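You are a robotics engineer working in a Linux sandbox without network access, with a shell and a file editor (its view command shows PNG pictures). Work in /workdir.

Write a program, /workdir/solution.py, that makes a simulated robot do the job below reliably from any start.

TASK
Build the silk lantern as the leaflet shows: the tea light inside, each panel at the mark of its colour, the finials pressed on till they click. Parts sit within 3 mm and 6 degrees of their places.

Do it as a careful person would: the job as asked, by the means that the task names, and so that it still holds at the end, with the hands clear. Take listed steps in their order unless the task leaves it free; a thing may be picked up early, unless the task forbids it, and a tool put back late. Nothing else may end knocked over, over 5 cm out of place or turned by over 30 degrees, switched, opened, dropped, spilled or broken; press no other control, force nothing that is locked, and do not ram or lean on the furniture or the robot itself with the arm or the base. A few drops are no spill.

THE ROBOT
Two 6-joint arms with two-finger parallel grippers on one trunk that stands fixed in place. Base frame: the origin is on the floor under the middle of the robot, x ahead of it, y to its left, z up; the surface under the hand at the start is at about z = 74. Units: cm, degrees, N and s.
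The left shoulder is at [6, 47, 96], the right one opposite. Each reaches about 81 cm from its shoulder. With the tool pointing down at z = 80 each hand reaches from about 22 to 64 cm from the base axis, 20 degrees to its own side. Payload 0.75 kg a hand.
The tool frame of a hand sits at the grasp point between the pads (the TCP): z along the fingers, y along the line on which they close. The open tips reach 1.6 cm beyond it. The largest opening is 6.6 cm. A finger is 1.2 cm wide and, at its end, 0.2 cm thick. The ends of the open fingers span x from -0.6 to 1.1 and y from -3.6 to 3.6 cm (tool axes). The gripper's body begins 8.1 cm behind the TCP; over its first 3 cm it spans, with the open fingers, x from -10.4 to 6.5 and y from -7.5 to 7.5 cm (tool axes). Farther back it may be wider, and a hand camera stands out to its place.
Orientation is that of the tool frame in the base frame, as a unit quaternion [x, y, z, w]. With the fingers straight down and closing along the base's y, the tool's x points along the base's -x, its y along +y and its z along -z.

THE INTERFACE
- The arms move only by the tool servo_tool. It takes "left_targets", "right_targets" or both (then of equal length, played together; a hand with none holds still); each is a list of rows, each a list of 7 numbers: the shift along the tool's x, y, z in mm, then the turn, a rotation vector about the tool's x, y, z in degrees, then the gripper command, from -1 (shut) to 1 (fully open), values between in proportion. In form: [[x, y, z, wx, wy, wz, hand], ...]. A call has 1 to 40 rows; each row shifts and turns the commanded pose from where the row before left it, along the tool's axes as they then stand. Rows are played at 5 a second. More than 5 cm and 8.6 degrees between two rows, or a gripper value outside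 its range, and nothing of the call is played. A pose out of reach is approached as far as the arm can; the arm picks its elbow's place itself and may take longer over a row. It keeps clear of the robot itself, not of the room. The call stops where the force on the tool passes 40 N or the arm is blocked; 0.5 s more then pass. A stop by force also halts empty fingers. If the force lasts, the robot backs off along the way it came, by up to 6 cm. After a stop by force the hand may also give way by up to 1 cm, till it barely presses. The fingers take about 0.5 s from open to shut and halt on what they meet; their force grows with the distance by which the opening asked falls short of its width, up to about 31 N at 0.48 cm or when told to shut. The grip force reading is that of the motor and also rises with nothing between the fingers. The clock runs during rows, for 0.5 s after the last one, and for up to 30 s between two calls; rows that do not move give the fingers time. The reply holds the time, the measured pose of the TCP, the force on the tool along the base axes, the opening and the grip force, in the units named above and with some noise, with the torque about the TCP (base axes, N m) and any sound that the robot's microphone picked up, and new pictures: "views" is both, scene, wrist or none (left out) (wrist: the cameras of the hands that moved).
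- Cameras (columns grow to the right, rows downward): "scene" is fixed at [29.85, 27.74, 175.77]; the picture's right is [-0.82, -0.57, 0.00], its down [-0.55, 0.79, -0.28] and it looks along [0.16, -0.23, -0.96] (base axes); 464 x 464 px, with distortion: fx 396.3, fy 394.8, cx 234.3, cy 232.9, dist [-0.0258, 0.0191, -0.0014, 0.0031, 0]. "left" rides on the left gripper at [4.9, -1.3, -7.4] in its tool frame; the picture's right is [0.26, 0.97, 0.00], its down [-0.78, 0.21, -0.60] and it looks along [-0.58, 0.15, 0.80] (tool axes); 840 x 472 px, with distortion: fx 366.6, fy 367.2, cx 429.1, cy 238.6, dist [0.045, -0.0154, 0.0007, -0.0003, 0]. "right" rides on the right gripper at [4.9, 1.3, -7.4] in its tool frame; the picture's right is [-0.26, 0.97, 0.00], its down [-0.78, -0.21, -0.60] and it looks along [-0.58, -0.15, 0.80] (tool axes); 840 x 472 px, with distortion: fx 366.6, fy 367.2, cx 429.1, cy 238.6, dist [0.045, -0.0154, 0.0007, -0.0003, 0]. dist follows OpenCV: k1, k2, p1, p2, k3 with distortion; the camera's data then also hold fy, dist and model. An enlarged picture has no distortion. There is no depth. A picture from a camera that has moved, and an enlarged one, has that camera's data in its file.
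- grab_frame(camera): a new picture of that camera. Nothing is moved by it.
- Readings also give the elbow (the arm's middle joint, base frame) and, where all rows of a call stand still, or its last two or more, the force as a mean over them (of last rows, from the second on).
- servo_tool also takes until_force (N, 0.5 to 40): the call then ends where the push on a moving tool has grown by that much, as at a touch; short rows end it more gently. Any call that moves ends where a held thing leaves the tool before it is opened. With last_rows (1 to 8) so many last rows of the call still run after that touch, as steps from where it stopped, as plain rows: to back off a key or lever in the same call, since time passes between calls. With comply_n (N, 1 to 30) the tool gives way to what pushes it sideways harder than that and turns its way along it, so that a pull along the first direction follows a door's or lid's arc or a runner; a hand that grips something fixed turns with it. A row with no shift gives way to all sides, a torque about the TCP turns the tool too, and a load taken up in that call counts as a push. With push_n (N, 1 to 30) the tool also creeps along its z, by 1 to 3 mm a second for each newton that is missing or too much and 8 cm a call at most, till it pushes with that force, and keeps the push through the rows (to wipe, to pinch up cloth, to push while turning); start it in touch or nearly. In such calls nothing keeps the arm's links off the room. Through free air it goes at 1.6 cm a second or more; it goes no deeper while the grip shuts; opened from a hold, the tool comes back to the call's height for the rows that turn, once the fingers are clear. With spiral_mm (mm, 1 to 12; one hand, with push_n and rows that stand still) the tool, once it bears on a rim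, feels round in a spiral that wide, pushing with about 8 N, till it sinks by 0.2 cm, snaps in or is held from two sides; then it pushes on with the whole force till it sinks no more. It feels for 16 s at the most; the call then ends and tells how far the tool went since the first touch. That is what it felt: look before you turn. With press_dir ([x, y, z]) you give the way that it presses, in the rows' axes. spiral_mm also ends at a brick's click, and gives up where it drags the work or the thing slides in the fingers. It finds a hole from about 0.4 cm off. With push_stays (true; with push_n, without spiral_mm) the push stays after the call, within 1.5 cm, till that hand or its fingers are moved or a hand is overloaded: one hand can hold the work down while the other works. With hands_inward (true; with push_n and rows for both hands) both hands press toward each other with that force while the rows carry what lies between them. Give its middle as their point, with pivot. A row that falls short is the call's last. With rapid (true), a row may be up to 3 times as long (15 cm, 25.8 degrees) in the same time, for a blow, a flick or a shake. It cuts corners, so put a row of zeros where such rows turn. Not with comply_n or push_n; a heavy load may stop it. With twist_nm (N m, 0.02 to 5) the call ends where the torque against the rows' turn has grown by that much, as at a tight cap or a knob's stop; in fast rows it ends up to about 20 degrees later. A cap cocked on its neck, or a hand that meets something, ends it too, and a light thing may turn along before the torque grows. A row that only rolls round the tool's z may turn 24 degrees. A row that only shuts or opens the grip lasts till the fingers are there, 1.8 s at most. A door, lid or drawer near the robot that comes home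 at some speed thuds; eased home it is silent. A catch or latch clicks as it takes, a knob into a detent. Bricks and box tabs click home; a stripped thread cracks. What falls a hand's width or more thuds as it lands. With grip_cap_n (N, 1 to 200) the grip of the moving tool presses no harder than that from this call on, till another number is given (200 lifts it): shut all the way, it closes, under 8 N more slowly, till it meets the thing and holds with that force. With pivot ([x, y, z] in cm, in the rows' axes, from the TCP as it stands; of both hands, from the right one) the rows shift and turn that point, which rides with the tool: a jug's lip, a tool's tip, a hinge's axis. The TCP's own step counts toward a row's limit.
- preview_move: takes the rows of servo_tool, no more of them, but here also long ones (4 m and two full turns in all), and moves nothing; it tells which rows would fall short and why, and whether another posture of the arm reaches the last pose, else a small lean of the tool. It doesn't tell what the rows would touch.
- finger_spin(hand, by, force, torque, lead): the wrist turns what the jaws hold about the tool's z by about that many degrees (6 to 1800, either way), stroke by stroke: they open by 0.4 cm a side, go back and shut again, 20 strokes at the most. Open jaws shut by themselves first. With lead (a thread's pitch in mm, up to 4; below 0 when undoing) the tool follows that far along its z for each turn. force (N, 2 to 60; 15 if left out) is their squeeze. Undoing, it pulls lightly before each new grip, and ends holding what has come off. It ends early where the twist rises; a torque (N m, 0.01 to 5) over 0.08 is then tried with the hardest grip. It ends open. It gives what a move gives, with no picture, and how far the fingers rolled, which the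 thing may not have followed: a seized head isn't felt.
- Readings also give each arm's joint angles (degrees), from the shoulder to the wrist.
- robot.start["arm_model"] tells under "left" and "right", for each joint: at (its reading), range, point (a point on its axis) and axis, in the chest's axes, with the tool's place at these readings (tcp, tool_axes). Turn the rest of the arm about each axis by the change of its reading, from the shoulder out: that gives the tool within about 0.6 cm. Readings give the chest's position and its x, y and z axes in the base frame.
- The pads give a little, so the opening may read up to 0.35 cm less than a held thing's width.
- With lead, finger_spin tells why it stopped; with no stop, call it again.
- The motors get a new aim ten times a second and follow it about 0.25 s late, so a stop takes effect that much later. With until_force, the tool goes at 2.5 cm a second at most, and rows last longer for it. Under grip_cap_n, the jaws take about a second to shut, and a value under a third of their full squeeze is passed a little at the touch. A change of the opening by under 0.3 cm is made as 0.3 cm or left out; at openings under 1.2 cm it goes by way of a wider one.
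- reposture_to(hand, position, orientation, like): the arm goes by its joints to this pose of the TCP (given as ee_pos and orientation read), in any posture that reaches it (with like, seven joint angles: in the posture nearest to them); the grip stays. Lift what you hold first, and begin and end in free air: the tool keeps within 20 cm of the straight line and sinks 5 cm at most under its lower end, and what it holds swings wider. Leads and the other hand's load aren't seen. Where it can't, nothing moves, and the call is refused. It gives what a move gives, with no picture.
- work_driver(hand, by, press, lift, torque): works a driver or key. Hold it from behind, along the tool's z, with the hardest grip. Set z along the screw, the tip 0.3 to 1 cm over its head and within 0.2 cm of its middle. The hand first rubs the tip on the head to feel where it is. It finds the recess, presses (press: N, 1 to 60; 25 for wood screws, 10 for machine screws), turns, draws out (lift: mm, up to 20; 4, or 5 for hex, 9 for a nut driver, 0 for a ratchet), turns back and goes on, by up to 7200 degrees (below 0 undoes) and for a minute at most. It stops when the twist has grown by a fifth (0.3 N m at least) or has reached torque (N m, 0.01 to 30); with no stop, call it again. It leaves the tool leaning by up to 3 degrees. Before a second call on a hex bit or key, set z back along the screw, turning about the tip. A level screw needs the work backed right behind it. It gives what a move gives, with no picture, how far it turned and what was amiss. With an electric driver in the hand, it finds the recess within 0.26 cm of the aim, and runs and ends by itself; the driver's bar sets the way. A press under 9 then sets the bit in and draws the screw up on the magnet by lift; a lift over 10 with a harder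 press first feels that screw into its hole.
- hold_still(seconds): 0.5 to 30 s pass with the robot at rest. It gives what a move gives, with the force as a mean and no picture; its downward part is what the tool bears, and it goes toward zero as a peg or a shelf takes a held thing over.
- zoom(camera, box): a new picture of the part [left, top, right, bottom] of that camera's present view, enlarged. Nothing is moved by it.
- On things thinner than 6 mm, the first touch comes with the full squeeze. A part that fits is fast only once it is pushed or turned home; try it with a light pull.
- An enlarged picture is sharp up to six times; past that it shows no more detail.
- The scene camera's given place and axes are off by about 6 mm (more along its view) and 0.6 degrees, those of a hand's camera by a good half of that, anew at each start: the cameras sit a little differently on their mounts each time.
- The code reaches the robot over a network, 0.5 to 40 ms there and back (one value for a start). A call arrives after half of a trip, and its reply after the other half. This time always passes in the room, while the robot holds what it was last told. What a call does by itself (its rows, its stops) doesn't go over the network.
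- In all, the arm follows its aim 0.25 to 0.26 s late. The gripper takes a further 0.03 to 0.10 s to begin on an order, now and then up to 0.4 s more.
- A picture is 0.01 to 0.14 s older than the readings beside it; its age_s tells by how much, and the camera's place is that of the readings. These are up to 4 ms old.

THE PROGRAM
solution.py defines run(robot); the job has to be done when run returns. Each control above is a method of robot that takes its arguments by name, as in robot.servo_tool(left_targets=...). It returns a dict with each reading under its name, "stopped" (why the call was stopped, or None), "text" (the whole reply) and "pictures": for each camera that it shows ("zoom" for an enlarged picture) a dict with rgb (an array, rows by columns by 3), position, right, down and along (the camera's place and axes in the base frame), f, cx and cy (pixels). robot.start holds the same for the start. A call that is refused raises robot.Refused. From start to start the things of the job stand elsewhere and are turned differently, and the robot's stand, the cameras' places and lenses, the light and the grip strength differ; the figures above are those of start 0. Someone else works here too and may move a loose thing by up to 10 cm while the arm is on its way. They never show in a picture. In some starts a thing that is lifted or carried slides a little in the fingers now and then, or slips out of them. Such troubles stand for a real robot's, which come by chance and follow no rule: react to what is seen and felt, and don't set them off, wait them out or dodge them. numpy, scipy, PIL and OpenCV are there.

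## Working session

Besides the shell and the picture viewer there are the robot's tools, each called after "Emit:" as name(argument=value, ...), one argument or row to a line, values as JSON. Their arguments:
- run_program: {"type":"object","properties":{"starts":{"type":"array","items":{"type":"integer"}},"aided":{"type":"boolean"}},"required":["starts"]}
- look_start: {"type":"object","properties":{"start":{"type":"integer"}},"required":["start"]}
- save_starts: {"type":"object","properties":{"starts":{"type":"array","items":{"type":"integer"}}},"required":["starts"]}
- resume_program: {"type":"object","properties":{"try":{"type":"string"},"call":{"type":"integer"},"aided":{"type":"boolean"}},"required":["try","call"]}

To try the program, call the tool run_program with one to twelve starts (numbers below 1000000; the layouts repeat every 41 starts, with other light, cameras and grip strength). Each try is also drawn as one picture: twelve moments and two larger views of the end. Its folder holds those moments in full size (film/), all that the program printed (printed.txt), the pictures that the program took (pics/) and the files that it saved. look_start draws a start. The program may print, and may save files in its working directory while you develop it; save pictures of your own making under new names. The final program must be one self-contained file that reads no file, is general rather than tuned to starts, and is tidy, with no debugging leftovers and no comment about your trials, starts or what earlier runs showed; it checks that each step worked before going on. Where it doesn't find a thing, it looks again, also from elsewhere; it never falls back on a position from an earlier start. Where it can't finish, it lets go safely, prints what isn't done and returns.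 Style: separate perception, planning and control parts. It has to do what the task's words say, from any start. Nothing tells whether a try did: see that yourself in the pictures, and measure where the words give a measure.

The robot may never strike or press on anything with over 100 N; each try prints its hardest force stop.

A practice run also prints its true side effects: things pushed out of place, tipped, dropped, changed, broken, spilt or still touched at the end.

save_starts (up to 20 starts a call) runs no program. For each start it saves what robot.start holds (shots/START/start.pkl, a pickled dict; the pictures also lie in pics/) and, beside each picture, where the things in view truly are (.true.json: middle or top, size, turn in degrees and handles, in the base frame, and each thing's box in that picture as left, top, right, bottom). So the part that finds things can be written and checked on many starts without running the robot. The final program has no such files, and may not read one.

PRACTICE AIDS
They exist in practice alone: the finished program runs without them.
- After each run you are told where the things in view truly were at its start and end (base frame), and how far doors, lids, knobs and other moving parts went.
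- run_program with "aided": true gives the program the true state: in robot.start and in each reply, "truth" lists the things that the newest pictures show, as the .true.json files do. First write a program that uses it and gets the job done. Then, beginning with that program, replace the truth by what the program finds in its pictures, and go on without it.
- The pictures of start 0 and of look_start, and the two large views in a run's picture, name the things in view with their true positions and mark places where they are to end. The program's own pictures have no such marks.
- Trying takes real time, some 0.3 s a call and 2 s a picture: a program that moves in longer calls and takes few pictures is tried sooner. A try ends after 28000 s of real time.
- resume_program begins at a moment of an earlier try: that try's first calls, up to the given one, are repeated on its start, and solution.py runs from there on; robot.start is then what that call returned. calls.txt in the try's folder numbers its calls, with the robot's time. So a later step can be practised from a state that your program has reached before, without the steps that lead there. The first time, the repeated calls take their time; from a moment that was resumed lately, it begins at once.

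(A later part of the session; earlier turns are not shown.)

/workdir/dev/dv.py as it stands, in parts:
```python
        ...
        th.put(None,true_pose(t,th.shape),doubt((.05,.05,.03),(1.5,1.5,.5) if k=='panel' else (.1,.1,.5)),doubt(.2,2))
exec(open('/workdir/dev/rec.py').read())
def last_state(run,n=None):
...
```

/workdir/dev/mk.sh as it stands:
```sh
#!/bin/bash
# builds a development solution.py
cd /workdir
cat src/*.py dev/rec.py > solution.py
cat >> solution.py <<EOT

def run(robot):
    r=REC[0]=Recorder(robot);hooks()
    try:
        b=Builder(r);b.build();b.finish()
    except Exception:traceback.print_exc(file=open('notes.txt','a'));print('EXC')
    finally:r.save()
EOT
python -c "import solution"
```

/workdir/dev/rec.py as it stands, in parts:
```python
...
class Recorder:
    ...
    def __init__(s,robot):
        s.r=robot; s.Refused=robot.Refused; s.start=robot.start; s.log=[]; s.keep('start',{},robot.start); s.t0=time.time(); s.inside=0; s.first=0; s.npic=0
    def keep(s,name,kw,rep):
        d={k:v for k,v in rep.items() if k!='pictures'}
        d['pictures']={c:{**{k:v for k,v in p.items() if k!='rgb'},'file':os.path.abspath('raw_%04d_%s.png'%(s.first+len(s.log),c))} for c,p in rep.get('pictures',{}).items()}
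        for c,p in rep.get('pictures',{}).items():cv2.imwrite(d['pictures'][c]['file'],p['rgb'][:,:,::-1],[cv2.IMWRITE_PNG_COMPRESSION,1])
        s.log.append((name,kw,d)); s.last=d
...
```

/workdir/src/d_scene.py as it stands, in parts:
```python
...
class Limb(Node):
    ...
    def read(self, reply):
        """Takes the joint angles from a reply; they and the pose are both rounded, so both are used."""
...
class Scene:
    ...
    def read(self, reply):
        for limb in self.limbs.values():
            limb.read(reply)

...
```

```bash
cd /workdir && cat src/e_eyes.py src/g_control.py
```

```text
def lying(height, radius, tip=90):
    """The pose of a turned or square part on its side, its middle over the origin."""
    return pose_of(EZ * radius) @ spin(EY, tip * DEG) @ pose_of(-EZ * height / 2)


# The ways in which a thing may rest on the table or on a board: the pose, the doubt in its height
# and in its tilt, and a handicap for the unusual ones.
Rest = namedtuple("Rest", "pose height tilt odds", defaults=(0,))
FLAT, SEATED = Rest(np.eye(4), .02, .1), Rest(np.eye(4), .3, 1.5)
RAISED = pose_of(EZ * BOARD_THICK / 2)
RESTS = {"base": [FLAT], "board": [FLAT],
         "light": [Rest(RAISED, .5, 14), Rest(RAISED @ lying(1.9, 1.9), .5, 10, -.06)],
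         "post": [Rest(RAISED, .4, .1), Rest(RAISED @ lying(POST_HEIGHT, 1.1), .5, 5, -.04)],
         "panel": [Rest(pose_of(EZ * BOARD_THICK), .05, 2)],
         "frame": [Rest(pose_of(EZ * 2), .2, 1), Rest(RAISED, .5, 4, -.04)],
         "finial": [Rest(RAISED, .4, .1), Rest(RAISED @ lying(2.1, .9), .4, 4, -.03),
                    Rest(RAISED @ lying(2.1, 1.2, 125), .3, 12, -.06)]}
Trial = namedtuple("Trial", "score pose rest fits")
CONFIRMED = {"panel": .68, "board": .9}
WORK_AREA = np.array([(18, -58), (72, 58)])


def flat_poses(cloud, z):
    """Poses from rows of x, y and yaw."""
    poses = np.tile(np.eye(4), (len(cloud), 1, 1))
    poses[:, :3, :3] = Rotation.from_rotvec(np.outer(cloud[:, 2], EZ)).as_matrix()
    poses[:, :2, 3], poses[:, 2, 3] = cloud[:, :2], z
    return poses


def table_grid(spacing, z=TABLE):
    axes = [np.arange(low, high, spacing) for low, high in WORK_AREA.T]
    return np.stack(np.meshgrid(*axes, [z], indexing="ij"), axis=-1)[:, :, 0]


class Eyes:
    """Turns pictures into knowledge of the scene."""

    CELL = .5

    def __init__(self, scene):
        self.scene, self.rng = scene, np.random.default_rng(0)
        self.lenses, self.table_views = {}, []
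        self.marks = np.zeros((4, len(COLOURS)))

    def view(self, limb, picture):
        """Prepares a picture; the open fingers in the first one tell how the camera is mounted."""
        view, scene, first = View(picture), self.scene, self.lenses.get(limb.name)
        view.limb, view.joints = limb, limb.joints
        if not first:
            fitter = Fitter(view, Gripper.shape(limb.gap))
            fit = fitter.locate(*scene.expect(limb.camera, limb.fingers), self.rng)
            if fit and fit.matched > .7:
                scene.absorb(limb.camera, limb.fingers, fit)
            self.lenses[limb.name] = view
        tool = inverse(limb.camera.local)
        for side in (1, -1):
            for sections in (Gripper.FINGER, Gripper.KNUCKLE):
                view.cover(carry(tool, Gripper.corners(sections, limb.gap, side)))
        fingers = [(.8, side * (limb.gap / 2 + .3), z) for side in (1, -1) for z in (0, -1, -2)]
        view.balance(first and first.reference, view.project(carry(tool, fingers)))
        self.table_views.append((limb, limb.joints, np.packbits(view.pixels_of("table"), axis=1)))
        return view

    @contextmanager
    def back_to(self, view):
        """Within this block the arm is taken to stand as it did for the picture."""
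        now = view.limb.joints
        view.limb.assume(view.joints)
        yield
        view.limb.assume(now)

    def fitter(self, view, thing):
        back = inverse(view.limb.camera.pose())
        return Fitter(view, thing.shape, [(boxes, back @ pose)
                                          for boxes, pose in self.scene.solids(but=(thing, view.limb))])

    def measure(self, view, thing, slack):
        """The fit of a thing near its expected pose; False if it is not there, None if out of sight."""
        scene, camera, fitter = self.scene, view.limb.camera, self.fitter(view, thing)
        prior, spread = scene.expect(camera, thing)
        if fitter.samples(prior)[2].sum() < 25 + 16 * thing.shape.radius:
            return None
        frame = inverse(camera.pose()) @ (thing.parent.pose() if thing.parent else np.eye(4))
        slack = both_axes(frame[:3, :3]) @ slack @ both_axes(frame[:3, :3]).T
        fit = fitter.locate(prior, spread + .02 * slack, self.rng)
        if slack.any() and (not fit or fit.matched < .7 or scene.surprise(camera, thing, fit) > 20):
            wide = fitter.locate(prior, spread + slack, self.rng)
            if wide and (not fit or wide.matched > fit.matched + .04):
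                fit = wide
        self.note(view, thing, fitter, fit)
        return bool(fit and fit.matched + min(fitter.likeness(fit.pose[None], True)[0][0] - .5, 0) / 2 > .5) and fit

    def note(self, view, thing, fitter, fit):
        pass

    def track(self, view, thing):
        """Refines a known thing's pose. False if it is not there, None if the view cannot tell."""
        fit = self.measure(view, thing, thing.slack)
        if fit:
            if self.scene.surprise(view.limb.camera, thing, fit) > 20:
                thing.loosen(thing.slack)
            self.accept(view, thing, fit)
        return fit and True

    def accept(self, view, thing, fit):
        self.scene.absorb(view.limb.camera, thing, fit)
        if thing is self.scene.base:
            fitter = self.fitter(view, thing)
            for votes, quarter in zip(self.marks, QUARTERS):
                points = carry(fit.pose @ quarter, [(6.45, y, PLATE_TOP + .03) for y in np.linspace(-1.4, 1.4, 5)])
                pixels = view.project(points[fitter.in_sight(points, fit.pose)])
                votes += [view.material(colour, pixels).sum() for colour in COLOURS]

    def mark_colours(self):
        """The colour on each side of the base, or None while that is in doubt."""
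        orders = sorted(itertools.permutations(range(4)), key=lambda order: -self.marks[range(4), order].sum())
        lead = self.marks[range(4), orders[0]].sum() - self.marks[range(4), orders[1]].sum()
        return [COLOURS[k] for k in orders[0]] if lead > 3 else None

    def guesses(self, view, thing, rest, most):
        """A few poses of a thing at rest at which its colours agree with the picture."""
        fitter, shape, rng, count = self.fitter(view, thing), thing.shape, self.rng, 3000
        eye, anchor = view.limb.camera.pose(), shape.material[0]
        rows, columns = np.nonzero(view.pixels_of(anchor))
        if len(rows) < 5:
            return []
        chosen = rng.integers(len(rows), size=count)
        rays = view.rays(np.c_[columns[chosen], rows[chosen]]) @ eye[:3, :3].T
        spots = carry(rest.pose, shape.spot[rng.choice(np.flatnonzero(shape.material == anchor), count)])
        yaws = rng.uniform(0, 2 * np.pi, count)
        hits = eye[:3, 3] + rays * ((TABLE + spots[:, 2] - eye[2, 3]) / np.minimum(rays[:, 2], -.3))[:, None]
        cloud = np.c_[(hits - Rotation.from_rotvec(np.outer(yaws, EZ)).apply(spots))[:, :2], yaws]
        sizes = max(1, shape.radius / 7) * np.array([1, 1, 1 / (norm(spots[:, :2], axis=1).max() + .3)])
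        for jitter, children in ((.5, 25), (.25, 25), (.1, 3), (0, 0)):
            cloud = cloud[np.all((cloud[:, :2] > WORK_AREA[0]) & (cloud[:, :2] < WORK_AREA[1]), axis=1)]
            if not len(cloud):
                return []
            poses = flat_poses(cloud, TABLE) @ rest.pose
            scores, shown = fitter.likeness(inverse(eye) @ poses, exact=not children)
            scores *= np.minimum(shown / .75, 1)
            order = np.argsort(-scores)[:1500]
            leaders = cloud[order[distinct(cloud[order, :2], .6, 50)]]
            if children:
                brood = np.repeat(leaders, children, axis=0)
                cloud = np.vstack([leaders, brood + rng.normal(size=brood.shape) * jitter * sizes])
        order = order[scores[order] > .55]
        return poses[order[distinct(cloud[order, :2], 1.8, most)]]

    def lay(self, thing, pose, rest):
        """Enters a thing at a guessed pose."""
        if rest is SEATED:
            return self.seat(thing, inverse(self.scene.base.pose()) @ pose)
        turning = 0 if thing.shape.round and rest is RESTS[thing.kind][0] else 3 + 20 / thing.shape.radius
        offset = pose[:3, 3] - carry(pose, thing.shape.middle)
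        thing.put(None, pose, doubt((.6, .6, rest.height), (rest.tilt, rest.tilt, turning), offset),
                  doubt((.4, .4, rest.height / 2), (rest.tilt / 2, rest.tilt / 2, turning / 2), offset))

    def seat(self, thing, seat):
        """Enters a part as sitting on the base."""
        thing.put(self.scene.base, seat, doubt((.05, .05, .08), (.4, .4, 0 if thing.shape.round else 1.5)),
                  doubt((.1, .1, .4), (1.5, 1.5, 0 if thing.shape.round else 3)))

    def agreement(self, thing, pose, views):
        """How far the colours in all pictures bear out a guess; negative if they tell against it."""
        centre, radius = pose_of(carry(pose, thing.shape.middle)), thing.shape.radius
        cloud = self.rng.normal(size=(80, 3)) * (.35, .35, .3 / radius) * max(1, radius / 6)
        poses, total, weight = centre @ flat_poses(cloud, 0) @ inverse(centre) @ pose, 0, 1
        for view in views:
            with self.back_to(view):
                fitter, seen = self.fitter(view, thing), inverse(view.limb.camera.pose()) @ poses
            scores, shown = fitter.likeness(seen)
            (score,), (shown,) = fitter.likeness(seen[[np.argmax(scores * np.minimum(shown, .75))]], exact=True)
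            total, weight = total + shown ** 2 * (score - .45), weight + shown ** 2
        return total / weight

    def examine(self, thing, pose, rest, views):
        """How well the outline at a guess matches in two views, where it ends up, and the fits."""
        fits, misses = [], 0
        with self.scene.supposing():
            self.lay(thing, pose, rest)
            for view in views:
                with self.back_to(view):
                    fit = self.measure(view, thing, np.zeros((6, 6)))
                    if fit and fit.matched > .55 and self.scene.surprise(view.limb.camera, thing, fit) < 25:
                        self.scene.absorb(view.limb.camera, thing, fit)
                        fits.append((view, fit))
                    elif fit is not None:
                        misses += 1
                if len(fits) > 2 or misses > 2 * len(fits):
                    break
            pose = thing.pose()
        return sum(sorted(fit.matched for _, fit in fits)[-2:]) / 2, pose, fits

    def find(self, things, views):
        """Looks all over some pictures for things of one shape whose poses are unknown.

        The places of promising guesses that could not be confirmed are returned.
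        """
        thing, guesses, trials = things[0], [], []
        for rest, view in itertools.product(RESTS[thing.kind], views):
            with self.back_to(view):
                poses = self.guesses(view, thing, rest, len(things) + 1)
            guesses += [(self.agreement(thing, pose, views) + rest.odds, pose, rest, view) for pose in poses
                        if not self.is_taken(thing, pose)]
        if thing.kind in SEATS and self.scene.base.known:
            poses = [self.scene.base.pose() @ seat for seat in self.scene.free_seats(thing.kind)]
            guesses += [(self.agreement(thing, pose, views), pose, SEATED, views[-1]) for pose in poses]
        for agreement, guess, rest, view in sorted(guesses, key=lambda entry: -entry[0]):
            centre = carry(guess, thing.shape.middle)
            nearby = [trial.score for trial in trials if trial.rest is rest
                      and norm(centre - carry(trial.pose, thing.shape.middle)) < 1.5]
            if agreement > .05 and len(trials) < 3 + 5 * len(things) and len(nearby) < 3 and max(nearby, default=0) < .9:
                matched, pose, fits = self.examine(thing, guess, rest, sorted(views, key=lambda other: other is not view))
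                trials.append(Trial(matched + agreement / 2, pose, rest, fits))
        trials.sort(key=lambda trial: -trial.score)
        self.trials = thing, trials
        for trial in trials:
            thing = next((each for each in things if not each.known), None)
            if thing and trial.score > CONFIRMED.get(thing.kind, .8) and (
                    trial.rest is SEATED or not self.is_taken(thing, trial.pose)):
                self.adopt(thing, trial)
        missing = [each for each in things if not each.known]
        return [carry(trial.pose, missing[0].shape.middle) for trial in trials
                if missing and not self.is_taken(missing[0], trial.pose)][:len(missing) + 1]

    def adopt(self, thing, trial):
        """Enters a thing that was found. The base is turned so that its marks are where they were."""
        self.lay(thing, trial.pose, trial.rest)
        marks, self.marks = self.marks, np.zeros_like(self.marks)
        for view, fit in trial.fits:
            with self.back_to(view):
                self.accept(view, thing, fit)
        quarters = np.argmax([np.sum(np.roll(self.marks, -k, axis=0) * marks) for k in range(4)])
        thing.local = thing.local @ QUARTERS[quarters]
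        self.marks = marks + np.roll(self.marks, -quarters, axis=0)

    def is_taken(self, thing, pose):
        """Whether the middle of a thing at that pose would lie within another thing."""
        centre = carry(pose, thing.shape.middle)
        for other in self.scene.known():
            if (other.kind == "board") == (thing.kind == "board"):
                away = np.abs(carry(inverse(other.pose()), centre) - other.shape.middle)
                if np.all(away < np.abs(other.shape.point - other.shape.middle).max(axis=0) + (.6, .6, 1.2)):
                    return True
        return False

    def bare_table(self):
        """The cells of the work area in which the bare table top was seen."""
        cells = table_grid(self.CELL)
        bare = np.zeros(cells.shape[:2], np.uint8)
        for limb, joints, packed in self.table_views:
            lens, table = self.lenses[limb.name], np.unpackbits(packed, axis=1)
            points = carry(inverse(limb.tool_at(joints) @ limb.camera.local), cells)
            pixels = lens.project(points)
            inside = np.all((pixels > 0) & (pixels < (lens.width, lens.height)), axis=-1) & (points[..., 2] > 1)
            bare |= inside & (lens.read(table, pixels) > 0)
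        return bare


# =============================================================================
# Control
# =============================================================================

class Arm:
    """Moves one arm. Each joint is commanded ahead of its goal by what its friction holds back."""

    # How far the command leads each joint while that moves down and while it moves up.
    LEADS = np.array([[-.18, -2.3, -.6, -.07, -.27, -.1], [.18, 0, .3, .07, .2, .1]]) * DEG
    WAIST_SLACK = .06 * DEG

    def __init__(self, robot, scene, limb):
        self.robot, self.scene, self.limb = robot, scene, limb
        self.leads, self.senses = self.LEADS.copy(), np.zeros(6, int)
        self.opening, self.command, self.clicked = Gripper.OPEN, limb.joints, False

    def synchronise(self):
        """Makes the robot's commanded pose a known one."""
        kinematics, self.command = self.limb.kinematics, self.limb.joints
        pose = kinematics.tool(self.command)
        self.scene.read(self.robot.reposture_to(
            hand=self.limb.name, position=pose[:3, 3].tolist(),
            orientation=Rotation.from_matrix(pose[:3, :3]).as_quat().tolist(),
            like=kinematics.to_readings(self.command).tolist()))

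    def lead(self, joints):
        lead = self.leads[self.senses, range(6)]
        reach = norm(self.limb.kinematics.wrist(self.limb.kinematics.tool(joints))[:2])
        lead[1] -= (reach - 50) * (.045, .015)[self.senses[1]] * DEG
        return lead

    def play(self, commands, **options):
        """Sends joint commands as rows. The reply to the last call is returned."""
        kinematics, steps = self.limb.kinematics, []
        for before, after in zip([self.command, *commands], commands):
            size = np.abs(step_between(kinematics.tool(before), kinematics.tool(after)))
            count = 1 + int(max(norm(size[:3]) / 4.7, norm(size[3:]) / (8.2 * DEG)))
            steps += list(np.linspace(before, after, count + 1)[1:])
        for first in range(0, len(steps), 40):
            rows = []
            for joints in steps[first:first + 40]:
                step = inverse(kinematics.tool(self.command)) @ kinematics.tool(joints)
                rows.append(np.r_[10 * step[:3, 3], rotvec(step[:3, :3]) / DEG,
                                  2 * self.opening / Gripper.OPEN - 1].tolist())
                self.command = joints
            reply = self.robot.servo_tool(**{self.limb.name + "_targets": rows}, **options)
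            self.scene.read(reply)
            self.clicked |= "click" in reply["text"].lower()
            if reply["stopped"] or np.abs(self.command - self.limb.joints).max() > 6 * DEG:
                self.synchronise()
                return {**reply, "stopped": reply["stopped"] or "fell short"}
        return reply

    def follow(self, path, carry_on=False, **options):
        """Takes the joints along a path, one posture a row. False if the move was stopped.

        To carry on is to keep the present lead in every joint that does not turn back.
        """
        before = turning_points = self.limb.joints
        commands, bias = [], carry_on * (self.command - before - self.lead(before))
        for joints in path:
            ahead = (joints - turning_points) * (2 * self.senses - 1)
            reverse = ahead < -.05 * DEG
            self.senses = np.where(reverse, 1 - self.senses, self.senses)
            turning_points = np.where(reverse | (ahead > 0), joints, turning_points)
            bias = np.where(reverse, 0, bias)
            commands.append(joints + self.lead(joints) + bias)
        if self.play(commands, **options)["stopped"]:
            return False
        error = self.command - self.limb.joints - self.lead(self.limb.joints)
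        error = .6 * np.clip(error, -.6 * DEG, .6 * DEG) * ((self.limb.joints - before) * (2 * self.senses - 1) > .15 * DEG)
        self.leads[self.senses, range(6)] += error
        self.leads[1 - self.senses, range(6)] += error / 2
        return True

    @staticmethod
    def eased(seconds):
        """The parts of a move that are done after each row, with a soft start and end."""
        count = max(1, int(np.ceil(5 * seconds)))
        times = np.arange(1, count + 1) / count
        return (times + 3 * times * times * (3 - 2 * times)) / 4

    def travel(self, postures, speed=13.):
        """Goes through joint postures, pausing at each of them."""
        path, here = [], self.limb.joints
        for posture in postures:
            step = step_between(self.limb.tool_at(here), self.limb.tool_at(posture))
            seconds = .4 + max(norm(step[:3]) / speed, np.abs(posture - here).max() / (30 * DEG))
            path += [here + part * (posture - here) for part in self.eased(seconds)] + [posture]
            here = posture
        if not self.follow(path):
            raise Trouble("the arm met something on its way")

    def glide(self, goal, speed=4., **options):
        """Moves the tool in a straight line. False if the move was stopped."""
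        start = self.limb.tool.pose()
        step = step_between(start, goal)
        parts = self.eased(.2 + (norm(step[:3]) + 10 * norm(step[3:])) / speed)
        path = self.limb.joints_for(np.array([nudged(start, part * step) for part in parts]))
        if np.isnan(path).any():
            raise Trouble("out of reach")
        return self.follow(path, **options)

    def shift(self, shift, rows=1, **options):
        """Shifts the command without turning it."""
        kinematics = self.limb.kinematics
        start = kinematics.tool(self.command)
        path = kinematics.solve(np.array([shifted(start, shift * (k + 1) / rows) for k in range(rows)]))
        if np.isnan(path).any():
            raise Trouble("out of reach")
        return not self.play(path, **options)["stopped"]

    def hover(self, node, goal, *heights):
        """Takes what rides with the tool through some heights over a pose."""
        tool = goal @ inverse(node.pose()) @ self.limb.tool.pose()
        for k, height in enumerate(heights):
            if not self.glide(self.limb.above(tool, height), carry_on=k > 0):
                raise Trouble("the hand met something")

    def home_in(self, node, goal, tolerance):
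        """Lowers what rides with the tool to just over a pose, by small shifts that close the gap.

        The elbow's friction turns a shift outward into a drop inward, so the way leads inward only.
        """
        limb, restarts = self.limb, 0
        for _ in range(70):
            outward, sideways, reach = limb.bearings()
            error = step_between(node.pose(), goal)
            out, side, height = error[:3] @ outward, error[:3] @ sideways, -error[2]
            allowed = tolerance * (1 + restarts / 4)
            aligned = np.hypot(out, side) < allowed
            self.note("home", np.r_[out * 10, side * 10, height * 10, error[3:] / DEG].round(1))
            if aligned and -.1 < height < .22:
                return height
            give = .7 * max((limb.kinematics.wrist(limb.tool.pose())[2]) / reach, 0)
            if height < .08 or out > .8 * allowed + give * (height - .15) or norm(error[3:]) > (1 + restarts / 3) * DEG:
                restarts += 1
                self.hover(node, goal, 2.5, 1.3)
                continue
            descent = np.clip(height - (.12 if aligned else .35) + 2 * min(out, 0), 0, .25)
            slack = max(self.WAIST_SLACK - np.sign(side) * (self.command - limb.joints)[0], 0) * reach
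            self.shift(outward * np.clip(.7 * out, -.12, give * descent) - EZ * descent
                       + sideways * (.8 * side + np.sign(side) * slack * (abs(side) > allowed / 2)))
        raise Trouble("the hand does not settle")

    def reach(self, goal):
        """Lowers the tool from just over a pose onto it; there is no need to hit it exactly."""
        for _ in range(6):
            error = step_between(self.limb.tool.pose(), goal)[:3]
            self.note("reach", (error * 10).round(1))
            if error[2] > -.08:
                return
            outward = self.limb.bearings()[0]
            error -= outward * (max(error @ outward, 0) + .3 * min(error @ outward, 0))
            if not self.shift(error * (.8, .8, .8 if error[2] > -.3 else .55), 2):
                raise Trouble("the hand met something")

    def stroke(self, depth, speed=1., **options):
        """Moves the command straight down, and tells how far the tool has followed."""
        start = self.limb.tool.pose()
        self.shift(-EZ * depth, 1 + int(abs(depth) / speed * 5), **options)
        return (start - self.limb.tool.pose())[2, 3]

    def note(self, *words):
        pass

    def grip(self, opening, **options):
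        self.opening = opening
        self.play([self.command] * 2, **options)

    def picture(self):
        return self.play([self.command], views="wrist")["pictures"][self.limb.name]
```

```bash
cd /workdir && cat src/f_planning.py
```

```text
# =============================================================================
# Planning
# =============================================================================

class Trouble(Exception):
    """A step did not go as planned."""


DOWN = np.diag([-1., 1, -1])


def grasp(point, tilt, depth):
    """A tool pose that closes along a thing's y, with `point` on the pads, `depth` from their tips.

    A positive tilt puts the camera on the hand's high side.
    """
    rotation = turn(EY * tilt * DEG) @ DOWN
    return pose_of(point - rotation @ (Gripper.PAD_MIDDLE, 0, Gripper.TIP - depth), rotation)


def backed(pose, distance):
    """A tool pose drawn back along the fingers."""
    return pose @ pose_of(-EZ * distance)


def raised(poses, height):
    return pose_of(EZ * height) @ poses


def both_ways(*tilts):
    return sorted({*tilts, *(-tilt for tilt in tilts)})


# Per kind of part: its width in the grip, the opening to take it with, the lift that frees it,
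# how far above its seat it first meets the lantern, and its grasps with what each costs in sight.
Handling = namedtuple("Handling", "width opening lift entry play grasps")
HANDLING = {
    "base": Handling(.6, 2.6, 1., 0, 0,
                     [(flat_pose(ROD_SPOT, ROD_SPOT, 0, k * np.pi / 4) @ grasp(EZ * z, tilt, .6), z / 4)
                      for z in (9, 12.2) for k in range(8) for tilt in (-25, 0, 15, 30, 45)]),
    "light": Handling(3.8, 5.4, 1.5, PLATE_TOP - RECESS, .08,
                      [(grasp(EZ * 1.4, tilt, .55), 0) for tilt in both_ways(0, 10, 20, 30)]),
    "post": Handling(2.2, 4.2, 1.5, ROD_TOP - SEAT, .06,
                     [(grasp(EZ * 8.2, tilt, .9), max(0, -8 - tilt, tilt - 20) / 15)
                      for tilt in both_ways(0, 8, 15, 22, 30, 38, 46, 90)]),
    "panel": Handling(.3, 2.4, 2.5, SEAT + POST_HEIGHT - PLATE_TOP, .04,
                      [(grasp(np.array([x, 0, 8.3]), tilt, .8), (x + 2) / 5 + max(0, -tilt) / 20)
                       for x in (-2, -1, 0, 1, 2) for tilt in both_ways(0, 10, 20, 30, 40)]),
    "frame": Handling(3.0, 4.4, 1.5, ROD_TOP - SEAT - POST_HEIGHT, .06,
                      [(grasp(np.array([0, y, .5]), tilt, .35), abs(tilt) / 20)
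                       for y in (5.1, -5.1) for tilt in both_ways(0, 10, 20, 30)]),
    "finial": Handling(1.8, 3.2, 1.5, ROD_TOP - SEAT - POST_HEIGHT - FRAME_THICK, .06,
                       [(grasp(EZ * .9, tilt, .65 - min(abs(tilt), 45) / 300), max(0, -tilt) / 40)
                        for tilt in both_ways(0, 10, 20, 32, 45, 60, 90)])}
HOVER, APPROACH = 4.5, 2.


class Obstacles:
    """Solid boxes and the table, for measuring how much room is left around a set of balls."""

    def __init__(self, solids):
        frames = np.array([pose @ pose_of(centre) for boxes, pose in solids for centre, _ in boxes])
        self.centres, self.axes = frames[:, :3, 3], frames[:, :3, :3]
        self.halves = np.concatenate([boxes[:, 1] for boxes, _ in solids])

    def room(self, balls, pose):
        points, radii = carry(pose, balls[:, :3]), balls[:, 3]
        low, high = points.min(axis=0) - 4, points.max(axis=0) + 4
        extent = np.einsum("nij,nj->ni", np.abs(self.axes), self.halves)
        near = np.all((self.centres + extent > low) & (self.centres - extent < high), axis=1)
        outside = np.abs((points - self.centres[near, None]) @ self.axes[near]) - self.halves[near, None]
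        distances = norm(np.maximum(outside, 0), axis=2) + np.minimum(outside.max(axis=2), 0)
        return min(np.min(distances - radii, initial=3), np.min(points[:, 2] - radii) - TABLE)


# One carry: the arm, the turn under which the thing is taken, the grasp, the pose to bring it to,
# which of the goals that is (None for a stop on the way), and the cost of all that is still to do.
Leg = namedtuple("Leg", "limb variant grasp target goal cost")


class Planner:
    """Chooses where to look from, how to take and bring the parts, and the ways between."""

    RELAY, TRAIL = 4., 24.
    CLEAR_HEIGHT = TABLE + 15.5

    def __init__(self, scene, eyes):
        self.scene, self.eyes, self.stands = scene, eyes, {}

    @staticmethod
    def strain(limb, tools):
        """Grows as the joints near their limits, and is infinite beyond them."""
        margin = limb.kinematics.margin(limb.joints_for(tools))
        return np.where(margin > 0, np.exp(-np.abs(margin) / (7 * DEG)), np.inf)

    def effort(self, limb, tools, rise):
        """The cost of working at tool poses, from which the hand has to rise and to draw back."""
        tilt = np.arccos(np.clip(-tools[..., 2, 2], -1, 1))
        cost, down = np.full(tilt.shape, np.inf), tilt < 56 * DEG
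        tools = tools[down]
        cost[down] = (tilt[down] / (30 * DEG)) ** 2 + np.max(
            [self.strain(limb, poses) for poses in (tools, raised(tools, rise), backed(tools, HOVER))], axis=0)
        return cost

    def hand_fits(self, obstacles, tool, opening, rise, least=0.):
        balls = Gripper.balls(opening)
        poses = [tool, *(backed(tool, back) for back in (1.5, 3, HOVER)),
                 *(raised(tool, height) for height in np.arange(rise, 0, -2.5))]
        return all(obstacles.room(balls, pose) > least for pose in poses)

    # ---- Carrying -------------------------------------------------------------------------------

    def room_on_table(self, but):
        """For each cell of the table, the distance to the nearest one that may not be bare."""
        cells, bare = table_grid(self.eyes.CELL), self.eyes.bare_table()
        for thing in sorted(self.scene.known(), key=lambda thing: thing is not but):
            if thing.parent is None:
                outline = (carry(thing.pose(), thing.shape.point)[:, 1::-1] - cells[0, 0, 1::-1]) / self.eyes.CELL
                hull = cv2.convexHull(np.round(outline).astype(np.int32))
                cv2.fillConvexPoly(bare, hull, int(thing is but))
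                if thing is but:
                    cv2.polylines(bare, [hull], True, 1, 5)
        return cells, cv2.distanceTransform(np.pad(bare, 1), cv2.DIST_L2, 5)[1:-1, 1:-1] * self.eyes.CELL

    def stops(self, thing):
        """Poses on the bare table at which a thing can be set down to be taken anew."""
        cells, room = self.room_on_table(thing)
        points = cells[room > 2 + np.abs(thing.shape.point[:, :2]).max() * 1.4]
        reaches = np.array([norm((points - limb.kinematics.shoulder)[:, :2], axis=1) for limb in self.scene.limbs.values()])
        points = points[np.argsort(np.abs(reaches.min(axis=0) - 47) + .15 * norm(points - thing.centre(), axis=1))]
        yaws = [0] if thing.shape.round else np.arange(3) * np.pi / 6
        return [flat_pose(*point, yaw) for point in points[distinct(points, 7, 14)] for yaw in yaws]

    def lift(self, thing):
        """How far a part has to be lifted to come free."""
        handling = HANDLING[thing.kind]
        return handling.entry + APPROACH if thing.parent is self.scene.base else handling.lift

    def carrying(self, thing, goals):
        """The next leg of the best way to bring a thing to one of the goal poses."""
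        scene, handling, symmetries = self.scene, HANDLING[thing.kind], thing.shape.symmetries
        limbs, holder = list(scene.limbs.values()), scene.holder(thing)
        grasps, handicaps = map(list, zip(*handling.grasps))
        if holder:
            grasps.append(inverse(thing.local))
            handicaps.append(handicaps[np.argmin([norm(each - grasps[-1]) for each in grasps[:-1]])])
        places = np.array([thing.pose(), *goals, *([] if thing.kind == "panel" else self.stops(thing))])
        is_goal = (np.arange(len(places)) > 0) & (np.arange(len(places)) <= len(goals))
        rises = np.where(is_goal, handling.entry + APPROACH, handling.lift)
        rises[0] = self.lift(thing)
        tools = (places[:, None] @ symmetries)[:, :, None] @ np.array(grasps)
        costs = np.array([[self.effort(limb, *place) for place in zip(tools, rises)] for limb in limbs])
        costs[:, is_goal] += handicaps
        if holder:
            costs[..., -1][[limb is not holder for limb in limbs]] = costs[:, 0] = np.inf
            costs[limbs.index(holder), 0, 0, -1] = 0
        obstacles, cleared = Obstacles(scene.solids(but=(thing, *limbs))), set()
        while True:
            least = costs.min(axis=2)
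            legs = (least[:, :, None] + least[:, None]).transpose(1, 2, 0, 3).reshape(len(places), len(places), -1)
            to_go, prices = np.where(is_goal, 0, np.inf), legs.min(axis=2)
            for _ in range(2):
                to_go = np.where(is_goal, 0, self.RELAY + np.min(prices + to_go, axis=1))
            to_go[0] = np.inf
            cost, here, ends = np.min(prices[0] + to_go), 0, []
            if not np.isfinite(cost):
                raise Trouble(f"no way to bring the {thing.name} to its place")
            while not is_goal[here]:
                there = np.argmin(prices[here] + to_go)
                arm, hold = divmod(legs[here, there].argmin(), len(grasps))
                ends += [(arm, place, costs[arm, place, :, hold].argmin(), hold) for place in (here, there)]
                here = there
            for end in ends[bool(holder):]:
                if end not in cleared and not self.hand_fits(obstacles, tools[end[1:]], handling.opening, rises[end[1]],
                                                             -.3 if holder and end[3] == len(grasps) - 1 else 0):
                    costs[:, end[1], end[2], end[3]] = np.inf
                    break
                cleared.add(end)
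            else:
                (arm, _, variant, hold), (_, place, turned, _) = ends[:2]
                return Leg(limbs[arm], symmetries[variant], grasps[hold], places[place] @ symmetries[turned],
                           place - 1 if is_goal[place] else None, cost)

    # ---- The place of the base ------------------------------------------------------------------

    def awkwardness(self, bases):
        """For poses of the base, what it would cost to put the remaining posts and panels in."""
        scene, total = self.scene, np.zeros(len(bases))
        for things in (scene.posts, list(scene.panels.values())):
            loose = [thing for thing in things if thing.known and not scene.is_seated(thing)]
            if loose:
                handling, middle = HANDLING[loose[0].kind], np.mean([thing.centre() for thing in loose], axis=0)
                limb = min(scene.limbs.values(), key=lambda limb: norm(limb.kinematics.shoulder - middle))
                grasps, handicaps = map(np.array, zip(*handling.grasps))
                holds = (np.array(scene.free_seats(loose[0].kind))[:, None] @ loose[0].shape.symmetries[:4])[:, :, None] @ grasps
                for k, base in enumerate(bases):
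                    costs = self.effort(limb, base @ holds, handling.entry + APPROACH) + handicaps
                    beyond = norm(((base @ holds[:, 0, 0])[:, :3, 3] - limb.kinematics.shoulder)[:, :2], axis=1) - 55
                    total[k] += np.minimum(costs.min(axis=(1, 2)), 9 + beyond).sum()
        return total

    def trails(self, corner, count):
        """Random ways of one rod with two straight legs each, and how the base would trail behind it."""
        base, rng = self.scene.base.pose(), self.eyes.rng
        rod = carry(base, SEATS["post"][corner][:3, 3])[:2]
        ends = rng.uniform((22, -18), (base[0, 3] + 8, 20), (count, 2))
        bends = (rod + ends) / 2 + rng.normal(size=(count, 2)) * rng.uniform(0, 5, (count, 1))
        rods = np.concatenate([np.linspace(rod + 0 * ends, bends, 10, endpoint=False), np.linspace(bends, ends, 11)])
        headings = [np.full(count, np.arctan2(*(rod - base[:2, 3])[::-1]))]
        for dx, dy in np.diff(rods, axis=0).transpose(0, 2, 1):
            headings.append(headings[-1] + (np.cos(headings[-1]) * dy - np.sin(headings[-1]) * dx) / self.TRAIL)
        headings = np.array(headings)[..., None]
        centres = rods - ROD_SPOT * 2 ** .5 * np.concatenate([np.cos(headings), np.sin(headings)], axis=-1)
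        cloud = np.concatenate([centres, headings - headings[0] + yaw_of(base)], axis=-1).transpose(1, 0, 2)
        return flat_poses(cloud.reshape(-1, 3), TABLE).reshape(count, -1, 4, 4)

    def sliding(self):
        """How to drag the base by a rod to where the arms reach it better, or None.

        The leg comes with the shifts of the hand along the way.
        """
        scene, handling, (cells, room) = self.scene, HANDLING["base"], self.room_on_table(self.scene.base)
        limbs, start = list(scene.limbs.values()), scene.base.pose()
        rim = at_height(np.linspace(square(7.4), np.roll(square(7.4), 1, 0), 6, endpoint=False).reshape(-1, 2), 0)
        options = []
        for corner in range(4):
            ways = self.trails(corner, 1500)
            outlines = rim @ ways[..., :2, :3].swapaxes(-1, -2) + ways[..., None, :2, 3]
            index = np.clip(np.round((outlines - cells[0, 0, :2]) / self.eyes.CELL), 0, np.array(room.shape) - 1).astype(int)
            space = room[index[..., 0], index[..., 1]].min(axis=2)
            fine = np.flatnonzero((space.min(axis=1) >= min(1.2, space[0, 0])) & (space[:, -1] > 1.4))
            fine = fine[np.argsort(ways[fine, -1, 0, 3] + .5 * np.abs(ways[fine, -1, 1, 3]))]
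            ends = np.c_[ways[fine, -1, :2, 3], 12 * ways[fine, -1, :2, 0]]
            options += [(corner, ways[k], space[k, -1]) for k in fine[distinct(ends, 1.3, 70)]]
        costs = self.awkwardness([way[-1] for _, way, _ in options]) + [1 / space for *_, space in options]
        present, obstacles = self.awkwardness([start])[0], Obstacles(scene.solids(but=limbs))
        grasps, handicaps = map(np.array, zip(*handling.grasps))
        for k in np.argsort(costs)[:np.sum(costs < present - 1.5)]:
            corner, way, _ = options[k]
            shifts = (way @ SEATS["post"][corner] - start @ SEATS["post"][corner]) * np.outer((1, 1, 0, 0), (0, 0, 0, 1))
            tools = start @ QUARTERS[corner] @ grasps
            prices = np.array([self.effort(limb, tools + shifts[::5, None], HOVER).max(axis=0) + handicaps for limb in limbs])
            for arm, hold in zip(*np.unravel_index(np.argsort(prices, axis=None), prices.shape)):
                if np.isfinite(prices[arm, hold]) and self.hand_fits(obstacles, tools[hold], handling.opening, 0):
                    return Leg(limbs[arm], QUARTERS[corner], grasps[hold], way[-1], None, costs[k]), shifts[:, :3, 3]
        return None

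    # ---- Ways -----------------------------------------------------------------------------------

    def load(self, limb, gap):
        """Balls around a hand and what it holds, in the tool frame, and what is in their way."""
        held, balls = self.scene.held(limb), [Gripper.balls(gap)]
        for thing in held:
            lining = np.vstack([box_balls(centre, half, .9, .2) for centre, half in thing.shape.boxes])
            balls.append(np.c_[carry(thing.local, lining[:, :3]), lining[:, 3]])
        return np.vstack(balls), Obstacles(self.scene.solids(but=(limb, *held)))

    def lifts(self, limb, joints, balls):
        """Postures above the given one, the first being itself, each with its lowest point."""
        tool, postures = limb.tool_at(joints), [joints]
        inward = limb.kinematics.shoulder - tool[:3, 3]
        inward = np.r_[inward[:2], 0] / norm(inward[:2])
        amounts = np.arange(0, 16, 1.)
        for height in (3, 6, 9, 12, 15, 19):
            high = raised(tool, height)
            for poses in ([shifted(high, inward * amount) for amount in amounts],
                          [nudged(high, np.r_[0, 0, 0, np.cross(EZ, inward) * amount / 20]) for amount in amounts]):
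                solutions = limb.joints_for(np.array(poses))
                fine = np.flatnonzero(limb.kinematics.margin(solutions) > 0)
                if len(fine) and not np.allclose(solutions[fine[0]], postures[-1]):
                    postures.append(solutions[fine[0]])
        return [(posture, np.min(carry(limb.tool_at(posture), balls[:, :3])[:, 2])) for posture in postures]

    def route(self, limb, goal, gap):
        """Joint postures that lead clear of everything to a tool pose, high up if it is far."""
        start, end = limb.joints, limb.joints_for(goal)
        if not limb.kinematics.margin(end) > -6 * DEG:
            raise Trouble("out of reach")
        balls, obstacles = self.load(limb, gap)
        ends = [(pose[:3, 3], obstacles.room(balls, pose)) for pose in (limb.tool.pose(), goal)]

        def length(a, b):
            step = step_between(limb.tool_at(a), limb.tool_at(b))
            return norm(step[:3]) + 10 * np.abs(b - a).max()

        shortfalls = {}

        def shortfall(a, b):
            if (a.tobytes(), b.tobytes()) not in shortfalls:
                poses = [limb.tool_at(joints) for joints in np.linspace(a, b, 2 + int(length(a, b) / 1.2))]
                shortfalls[a.tobytes(), b.tobytes()] = max(
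                    min(1.5, *(room - .15 + .2 * norm(pose[:3, 3] - point) for point, room in ends))
                    - obstacles.room(balls, pose) for pose in poses)
            return shortfalls[a.tobytes(), b.tobytes()]

        options = []
        for (first, low1), (second, low2) in itertools.product(*(self.lifts(limb, joints, balls) for joints in (start, end))):
            span = norm((limb.tool_at(first) - limb.tool_at(second))[:2, 3])
            lowness = max(0, self.CLEAR_HEIGHT - low1) + max(0, self.CLEAR_HEIGHT - low2)
            cost = length(start, first) + length(first, second) + length(second, end) + lowness * np.clip(span / 4 - 1, 0, 3)
            options.append((cost, [start, first, second, end]))
        options = [way for _, way in sorted(options, key=lambda option: option[0])][:60]
        for tolerance in (0, .5, 1.):
            for way in options:
                if all(shortfall(way[k], way[k + 1]) <= tolerance for k in (0, 2, 1)):
                    return [b for a, b in zip(way, way[1:]) if a is not b]
        raise Trouble("no clear way")

    # ---- Viewpoints -----------------------------------------------------------------------------

    def standpoints(self, limb):
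        """Tool poses in reach, high above the table."""
        if limb.name not in self.stands:
            poses = np.array([
                pose_of(limb.kinematics.shoulder * (1, 1, 0)) @ spin(EZ, -limb.kinematics.side * bearing * DEG)
                @ pose_of((radius, 0, z)) @ spin(EY, -tilt * DEG) @ pose_of(rotation=DOWN)
                for bearing in range(-4, 70, 9) for radius in range(26, 63, 6) for z in (94, 101) for tilt in (0, 22)])
            poses = (poses[:, None] @ np.array([spin(EZ, k * np.pi / 6) for k in range(12)])).reshape(-1, 4, 4)
            fine = (self.strain(limb, poses) < .5) & (poses[:, 0, 3] > 22) & (poses[:, 0, 3] < 58)
            self.stands[limb.name] = poses[fine]
        return self.stands[limb.name]

    def sight(self, limb, tools, points):
        """How well each point is seen from each tool pose with the hand open, from 0 to 1."""
        cameras, lens = tools @ limb.camera.local, self.eyes.lenses[limb.name]
        rays = (points - cameras[:, None, :3, 3]).astype(np.float32)
        local, distances = rays @ cameras[:, :3, :3].astype(np.float32), norm(rays, axis=2)
        shown = lens.shows(lens.project(local)) & (local[..., 2] > 3)
        return shown * (rays[..., 2] / distances) ** 2 / (1 + (distances / 38) ** 4)

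    def viewpoint(self, limb, points, weights, used):
        """The tool pose with the best sight of the weighted points that differs from those used."""
        tools = self.standpoints(limb)
        worth = np.concatenate([self.sight(limb, part, points) @ weights for part in np.array_split(tools, 8)])
        joints = limb.joints_for(tools)
        worth /= 1 + .06 * np.abs(joints - limb.joints).max(axis=1)
        for view in used:
            if view.limb is limb:
                apart = norm((joints - view.joints) * [2, 2, 2, 1, 1, .5], axis=1)
                worth *= 1 - .6 * np.exp(-(apart / .5) ** 2)
        return tools[worth.argmax()], worth.max()

    def outlook(self, limb, worker, tools, points):
        """A pose from which one hand watches some points while the other works at them, or None."""
        lens, middle = self.eyes.lenses[limb.name], points.mean(axis=0)
        home = np.arctan2(*(limb.kinematics.shoulder - middle)[1::-1])
        aim = spin(EX, np.arctan2(100 - lens.centre[1], lens.focal[1]))
        cameras = np.array([
            pose_of(middle) @ spin(EZ, home + bearing * DEG) @ spin(EY, -rise * DEG) @ pose_of(EX * distance)
            @ spin(EY, -np.pi / 2) for bearing in range(-90, 91, 18) for rise in (25, 38, 50) for distance in (19, 24, 30)])
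        rolls = np.array([spin(EZ, k * np.pi / 6) @ aim for k in range(12)])
        stands = np.concatenate([[limb.tool.pose()], (cameras[:, None] @ rolls).reshape(-1, 4, 4) @ inverse(limb.camera.local)])
        stands = stands[(self.strain(limb, stands) < .6) & ((stands[:, 1, 3] - middle[1]) * limb.kinematics.side > 7)]
        eyes = (stands @ limb.camera.local)[:, :3, 3]
        rays, own = middle - eyes, middle - (tools[0] @ worker.camera.local)[:3, 3]
        worth = norm(np.cross(rays, own), axis=1) / norm(own) / norm(rays, axis=1) ** 1.6
        travel = np.abs(limb.joints_for(stands) - limb.joints).max(axis=1)
        worth *= (self.sight(limb, stands, points) > 0).mean(axis=1) ** 2 / (1 + .1 * travel + .5 * (travel > 1e-3))
        solids = self.scene.solids(but=(limb, worker, *self.scene.held(worker)))
        hands = [(Gripper.boxes(worker.gap), tool) for tool in tools]
        obstacles, balls = Obstacles(solids + hands), Gripper.balls(Gripper.OPEN)
        for k in np.argsort(-worth)[:300]:
            hidden = np.any([blocked(carry(inverse(pose), eyes[k]), carry(inverse(pose), points), boxes, 0)
                             for boxes, pose in solids + hands[:1]], axis=0)
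            if hidden.mean() < .3 and obstacles.room(balls, stands[k]) > 2.5:
                return stands[k]
        return None
```

```bash
cd /workdir && python - <<'E'
p='dev/rec.py';s=open(p).read()
s=s.replace("s.log=[]; s.keep('start',{},robot.start); s.t0=time.time(); s.inside=0; s.first=0; s.npic=0","s.log=[]; s.t0=time.time(); s.inside=0; s.first=0; s.npic=0; s.keep('start',{},robot.start)")
open(p,'w').write(s)
E
dev/mk.sh; cat dev/dv.py; cat dev/sh.py; ls runs; df -h /workdir | tail -1
```

```text
import sys,pickle,json,time,os
for f in sorted(os.listdir('/workdir/src')):
    if f.endswith('.py') and f[0] in os.environ.get('PARTS','abcdefgh'): exec(compile(open('/workdir/src/'+f).read(),'/workdir/src/'+f,'exec'))
np.set_printoptions(precision=3,suppress=True,linewidth=220)
def pic(p): return p if 'rgb' in p else {**p,'rgb':np.ascontiguousarray((cv2.imread(p['file']) if 'file' in p else cv2.imdecode(p['png'],1))[:,:,::-1])}
def campose(p):
    u,_,v=np.linalg.svd(np.array([p['right'],p['down'],p['along']]).T);return pose_of(p['position'],u@v)
def toolpose(r,h):return pose_of(r[h+'_ee_pos'],Rotation.from_quat(r[h+'_orientation']).as_matrix())
def loadlog(run):return pickle.load(open(f'/workdir/runs/{run}/log.pkl','rb'))
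def loadstart(s):return pickle.load(open(f'/workdir/shots/{s}/start.pkl','rb'))
def truth(s):
    T={}
    for c in('scene','left','right'):
        for t in json.load(open(f'/workdir/shots/{s%41}/pics/000_{c}.true.json'))['things']:T[(t['name'],tuple(t['centre']))]=t
    return list(T.values())
def dots(im,px,hits,z=1):
    for p,h in zip(px,hits):cv2.circle(im,tuple(np.round(((p+.5)*z-.5)*16).astype(int).tolist()),14,(0,255,0) if h>.4 else (0,0,255),-1,cv2.LINE_AA,4)
def sheet(ims,cols,out,scale=1):
    ims=list(ims);ims+=[ims[0]*0]*(-len(ims)%cols);im=np.vstack([np.hstack(ims[i:i+cols]) for i in range(0,len(ims),cols)])
    cv2.imwrite(out,im if scale==1 else cv2.resize(im,None,fx=scale,fy=scale,interpolation=cv2.INTER_AREA))
def label(im,s,y=16):cv2.putText(im,s,(4,y),0,.55,(0,0,0),3);cv2.putText(im,s,(4,y),0,.55,(255,255,0),1)
def true_pose(t,shape):
    """rough pose from a truth entry (tilt direction unknown)"""
    c=np.array(t['centre'],float);n=t['name'];yaw=t['yaw']*DEG
    if 'board' in n:return flat_pose(c[0],c[1],74,yaw+np.pi/2)
    z={'base':74,'post':c[2]-4.75,'panel':c[2]-4.5,'frame':c[2]-.4,'finial':c[2]-1.05,'light':c[2]-1.9}[n.split()[-1]]
    return flat_pose(c[0],c[1],z,yaw)
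def seed(scene,T):
    left={'post':list(scene.posts),'finial':list(scene.finials)}
    for t in T:
        n=t['name'];k=n.split()[-1]
        if t['tilt']>5:continue
        th={'lantern base':scene.base,'post board':scene.boards[0],'panel board':scene.boards[1],'battery tea light':scene.light,'lantern top frame':scene.frame}.get(n)
        if th is None:th=scene.panels[n.split()[0]] if k=='panel' else left[k].pop()
        th.put(None,true_pose(t,th.shape),doubt((.05,.05,.03),(1.5,1.5,.5) if k=='panel' else (.1,.1,.5)),doubt(.2,2))
exec(open('/workdir/dev/rec.py').read())
def last_state(run,n=None):
    ns=sorted(int(f[6:-4]) for f in os.listdir('/workdir/runs/'+run) if f.startswith('state_'));return restore('/workdir/runs/%s/state_%d.pkl'%(run,ns[-1] if n is None else ns[n]))
import sys,glob,cv2,numpy as np
# sh.py run cols scale n1 n2 ... : contact sheet of fit pictures
run,cols,scale=sys.argv[1],int(sys.argv[2]),float(sys.argv[3]);fs=sorted(glob.glob(f'/workdir/runs/{run}/fit_*.jpg'))
if len(sys.argv)>4:
    want=[]
    for a in sys.argv[4:]:
        lo,_,hi=a.partition('-');want+=[f for f in fs if int(lo)<=int(f[-8:-4])<=int(hi or lo)]
    fs=want
ims=[]
for f in fs:
    im=cv2.imread(f);cv2.putText(im,f[-8:-4],(4,460),0,.8,(255,255,0),2);ims.append(im)
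ims+=[ims[0]*0]*(-len(ims)%cols);im=np.vstack([np.hstack(ims[i:i+cols]) for i in range(0,len(ims),cols)])
cv2.imwrite('/workdir/tmp/a.png',cv2.resize(im,None,fx=scale,fy=scale,interpolation=cv2.INTER_AREA if scale<1 else cv2.INTER_CUBIC))
004_start0
005_start0
006_start0
007_start1
009_start2
009_start20
010_start2
010_start20
011_start20
012_start0
012_start24
012_start37
012_start6
013_start0
013_start24
013_start37
014_start0
015_start0
016_start0
017_start0
018_start0
019_start0
020_start0
021_start0
022_start0
022_start1
023_start0
023_start3
023_start4
023_start5
/dev/vda        252G  2.8G   79G   4% /
```

Emit:
run_program(
  starts=[0,5],
  aided=true,
)

```text
start 0: the program ran to its end; ended at 831 s after 520 calls; force stops 0; side effects: none; picture: runs/024_start0/film.png
truly, at the start (base frame, cm): lantern base middle [47.6, -0.8, 80.3], turned -178.0 degrees; grooved post middle [50.7, -18.0, 79.5], turned -92.0 degrees; grooved post middle [57.2, -18.2, 79.5], turned -92.0 degrees; grooved post middle [50.5, -24.0, 79.5], turned -92.0 degrees; grooved post middle [57.0, -24.2, 79.5], turned -92.0 degrees; battery tea light middle [30.7, 17.6, 76.4], turned 99.0 degrees; red silk panel middle [45.8, 25.4, 79.3], turned -89.0 degrees; blue silk panel middle [56.8, 25.6, 79.3], turned -89.0 degrees; black silk panel middle [51.3, 25.5, 79.3], turned -89.0 degrees; yellow silk panel middle [40.3, 25.3, 79.3], turned -89.0 degrees; lantern top frame middle [39.1, -25.1, 76.4], turned -92.0 degrees; gold finial middle [52.0, -28.4, 75.8], turned 79.0 degrees; gold finial middle [56.6, -29.9, 75.8], turned 88.0 degrees; gold finial middle [52.6, -35.8, 75.8], turned -164.0 degrees; gold finial middle [60.7, -35.8, 74.9], turned -90.0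 degrees; post board middle [45.9, -25.3, 75.2], turned -92.0 degrees
truly, at the end (base frame, cm): lantern base middle [35.5, -1.4, 80.3], turned 162.0 degrees; grooved post middle [32.3, 4.8, 80.1], turned -19.0 degrees; grooved post middle [29.3, -4.7, 80.1], turned -108.0 degrees; grooved post middle [41.9, 1.8, 80.1], turned -110.0 degrees; grooved post middle [38.8, -7.8, 80.1], turned 162.0 degrees; battery tea light middle [35.5, -1.4, 77.1], turned -54.0 degrees; red silk panel middle [37.0, 3.3, 80.3], turned -17.0 degrees; blue silk panel middle [56.6, 25.5, 79.3], turned -89.0 degrees; black silk panel middle [44.6, 38.9, 74.1], turned -119.0 degrees; yellow silk panel middle [40.3, -3.1, 80.3], turned -107.0 degrees; lantern top frame middle [39.1, -25.1, 76.4], turned -92.0 degrees; gold finial middle [52.0, -28.4, 75.8], turned 79.0 degrees; gold finial middle [56.6, -29.9, 75.8], turned 88.0 degrees; gold finial middle [52.7, -35.8, 75.8], turned -164.0 degrees; gold finial middle [60.7, -35.8, 74.9], turned -90.0 degrees; post board middle [45.9, -25.3, 75.2], turned -92.0 degrees
Trouble: out of reach
Trouble: no way to bring a black panel to its place
Trouble: no way to bring a black panel to its place
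Trouble: no way to bring a black panel to its place
Trouble: no way to bring a black panel to its place
Trouble: no way to bring a black panel to its place
Trouble: no way to bring a black panel to its place
Trouble: no way to bring a black panel to its place
Trouble: no way to bring a black panel to its place
Not in place: black panel, blue panel, top frame, finial, finial, finial, finial
calls 520 pictures 116 t 831.4 real 955 s, in calls 816 s

start 5: the program ran to its end; ended at 2214 s after 1163 calls; force stops 0; side effects: none; picture: runs/024_start5/film.png
truly, at the start (base frame, cm): lantern base middle [44.1, 13.0, 80.3], turned 78.0 degrees; grooved post middle [46.3, -3.1, 79.5], turned -89.0 degrees; grooved post middle [52.7, -2.9, 79.5], turned -89.0 degrees; grooved post middle [46.4, -9.1, 79.5], turned -89.0 degrees; grooved post middle [52.9, -8.9, 79.5], turned -89.0 degrees; battery tea light middle [30.8, 24.5, 76.4], turned 82.0 degrees; red silk panel middle [40.3, 32.8, 79.3], turned -92.0 degrees; blue silk panel middle [51.3, 32.5, 79.3], turned -92.0 degrees; black silk panel middle [45.8, 32.7, 79.3], turned -92.0 degrees; yellow silk panel middle [34.8, 33.0, 79.3], turned -92.0 degrees; lantern top frame middle [35.1, -10.9, 76.4], turned -89.0 degrees; gold finial middle [45.8, -13.7, 75.8], turned -118.0 degrees; gold finial middle [50.4, -13.0, 75.8], turned -43.0 degrees; gold finial middle [47.2, -19.8, 75.8], turned 91.0 degrees; gold finial middle [49.8, -28.0, 75.0], turned -123.0 degrees; post board middle [41.9, -10.7, 75.2], turned -89.0 degrees
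truly, at the end (base frame, cm): lantern base middle [27.6, 8.9, 80.3], turned 99.0 degrees; grooved post middle [33.3, 4.8, 80.1], turned 10.0 degrees; battery tea light middle [27.6, 9.0, 77.1], turned -132.0 degrees; red silk panel middle [32.5, 9.7, 80.3], turned 98.0 degrees; blue silk panel middle [26.9, 13.9, 80.3], turned -172.0 degrees; yellow silk panel middle [28.3, 4.0, 80.3], turned -171.0 degrees; lantern top frame middle [27.6, 8.9, 85.3], turned -82.0 degrees; gold finial middle [45.7, -13.9, 75.8], turned -118.0 degrees; gold finial middle [50.3, -13.2, 75.8], turned -43.0 degrees; gold finial middle [47.1, -20.0, 75.8], turned 92.0 degrees; gold finial middle [49.8, -28.0, 75.0], turned -123.0 degrees; panel board middle [40.4, 32.8, 75.3], turned -92.0 degrees; post board middle [41.8, -11.0, 75.2], turned -88.0 degrees
Trouble: the base is not where it was
Trouble: the base is not to be found
Trouble: the base is not to be found
Trouble: the base is not to be found
Trouble: the base is not to be found
Trouble: the base is not to be found
Trouble: no way to bring a finial to its place
Trouble: no way to bring a finial to its place
Trouble: no way to bring a finial to its place
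Trouble: no way to bring a finial to its place
Trouble: no way to bring a finial to its place
Trouble: no way to bring a finial to its place
Trouble: no way to bring a finial to its place
Trouble: no way to bring a finial to its place
Trouble: no way to bring a finial to its place
Not in place: finial, finial, finial, finial
calls 1163 pictures 306 t 2213.8 real 2449 s, in calls 2031 s
```

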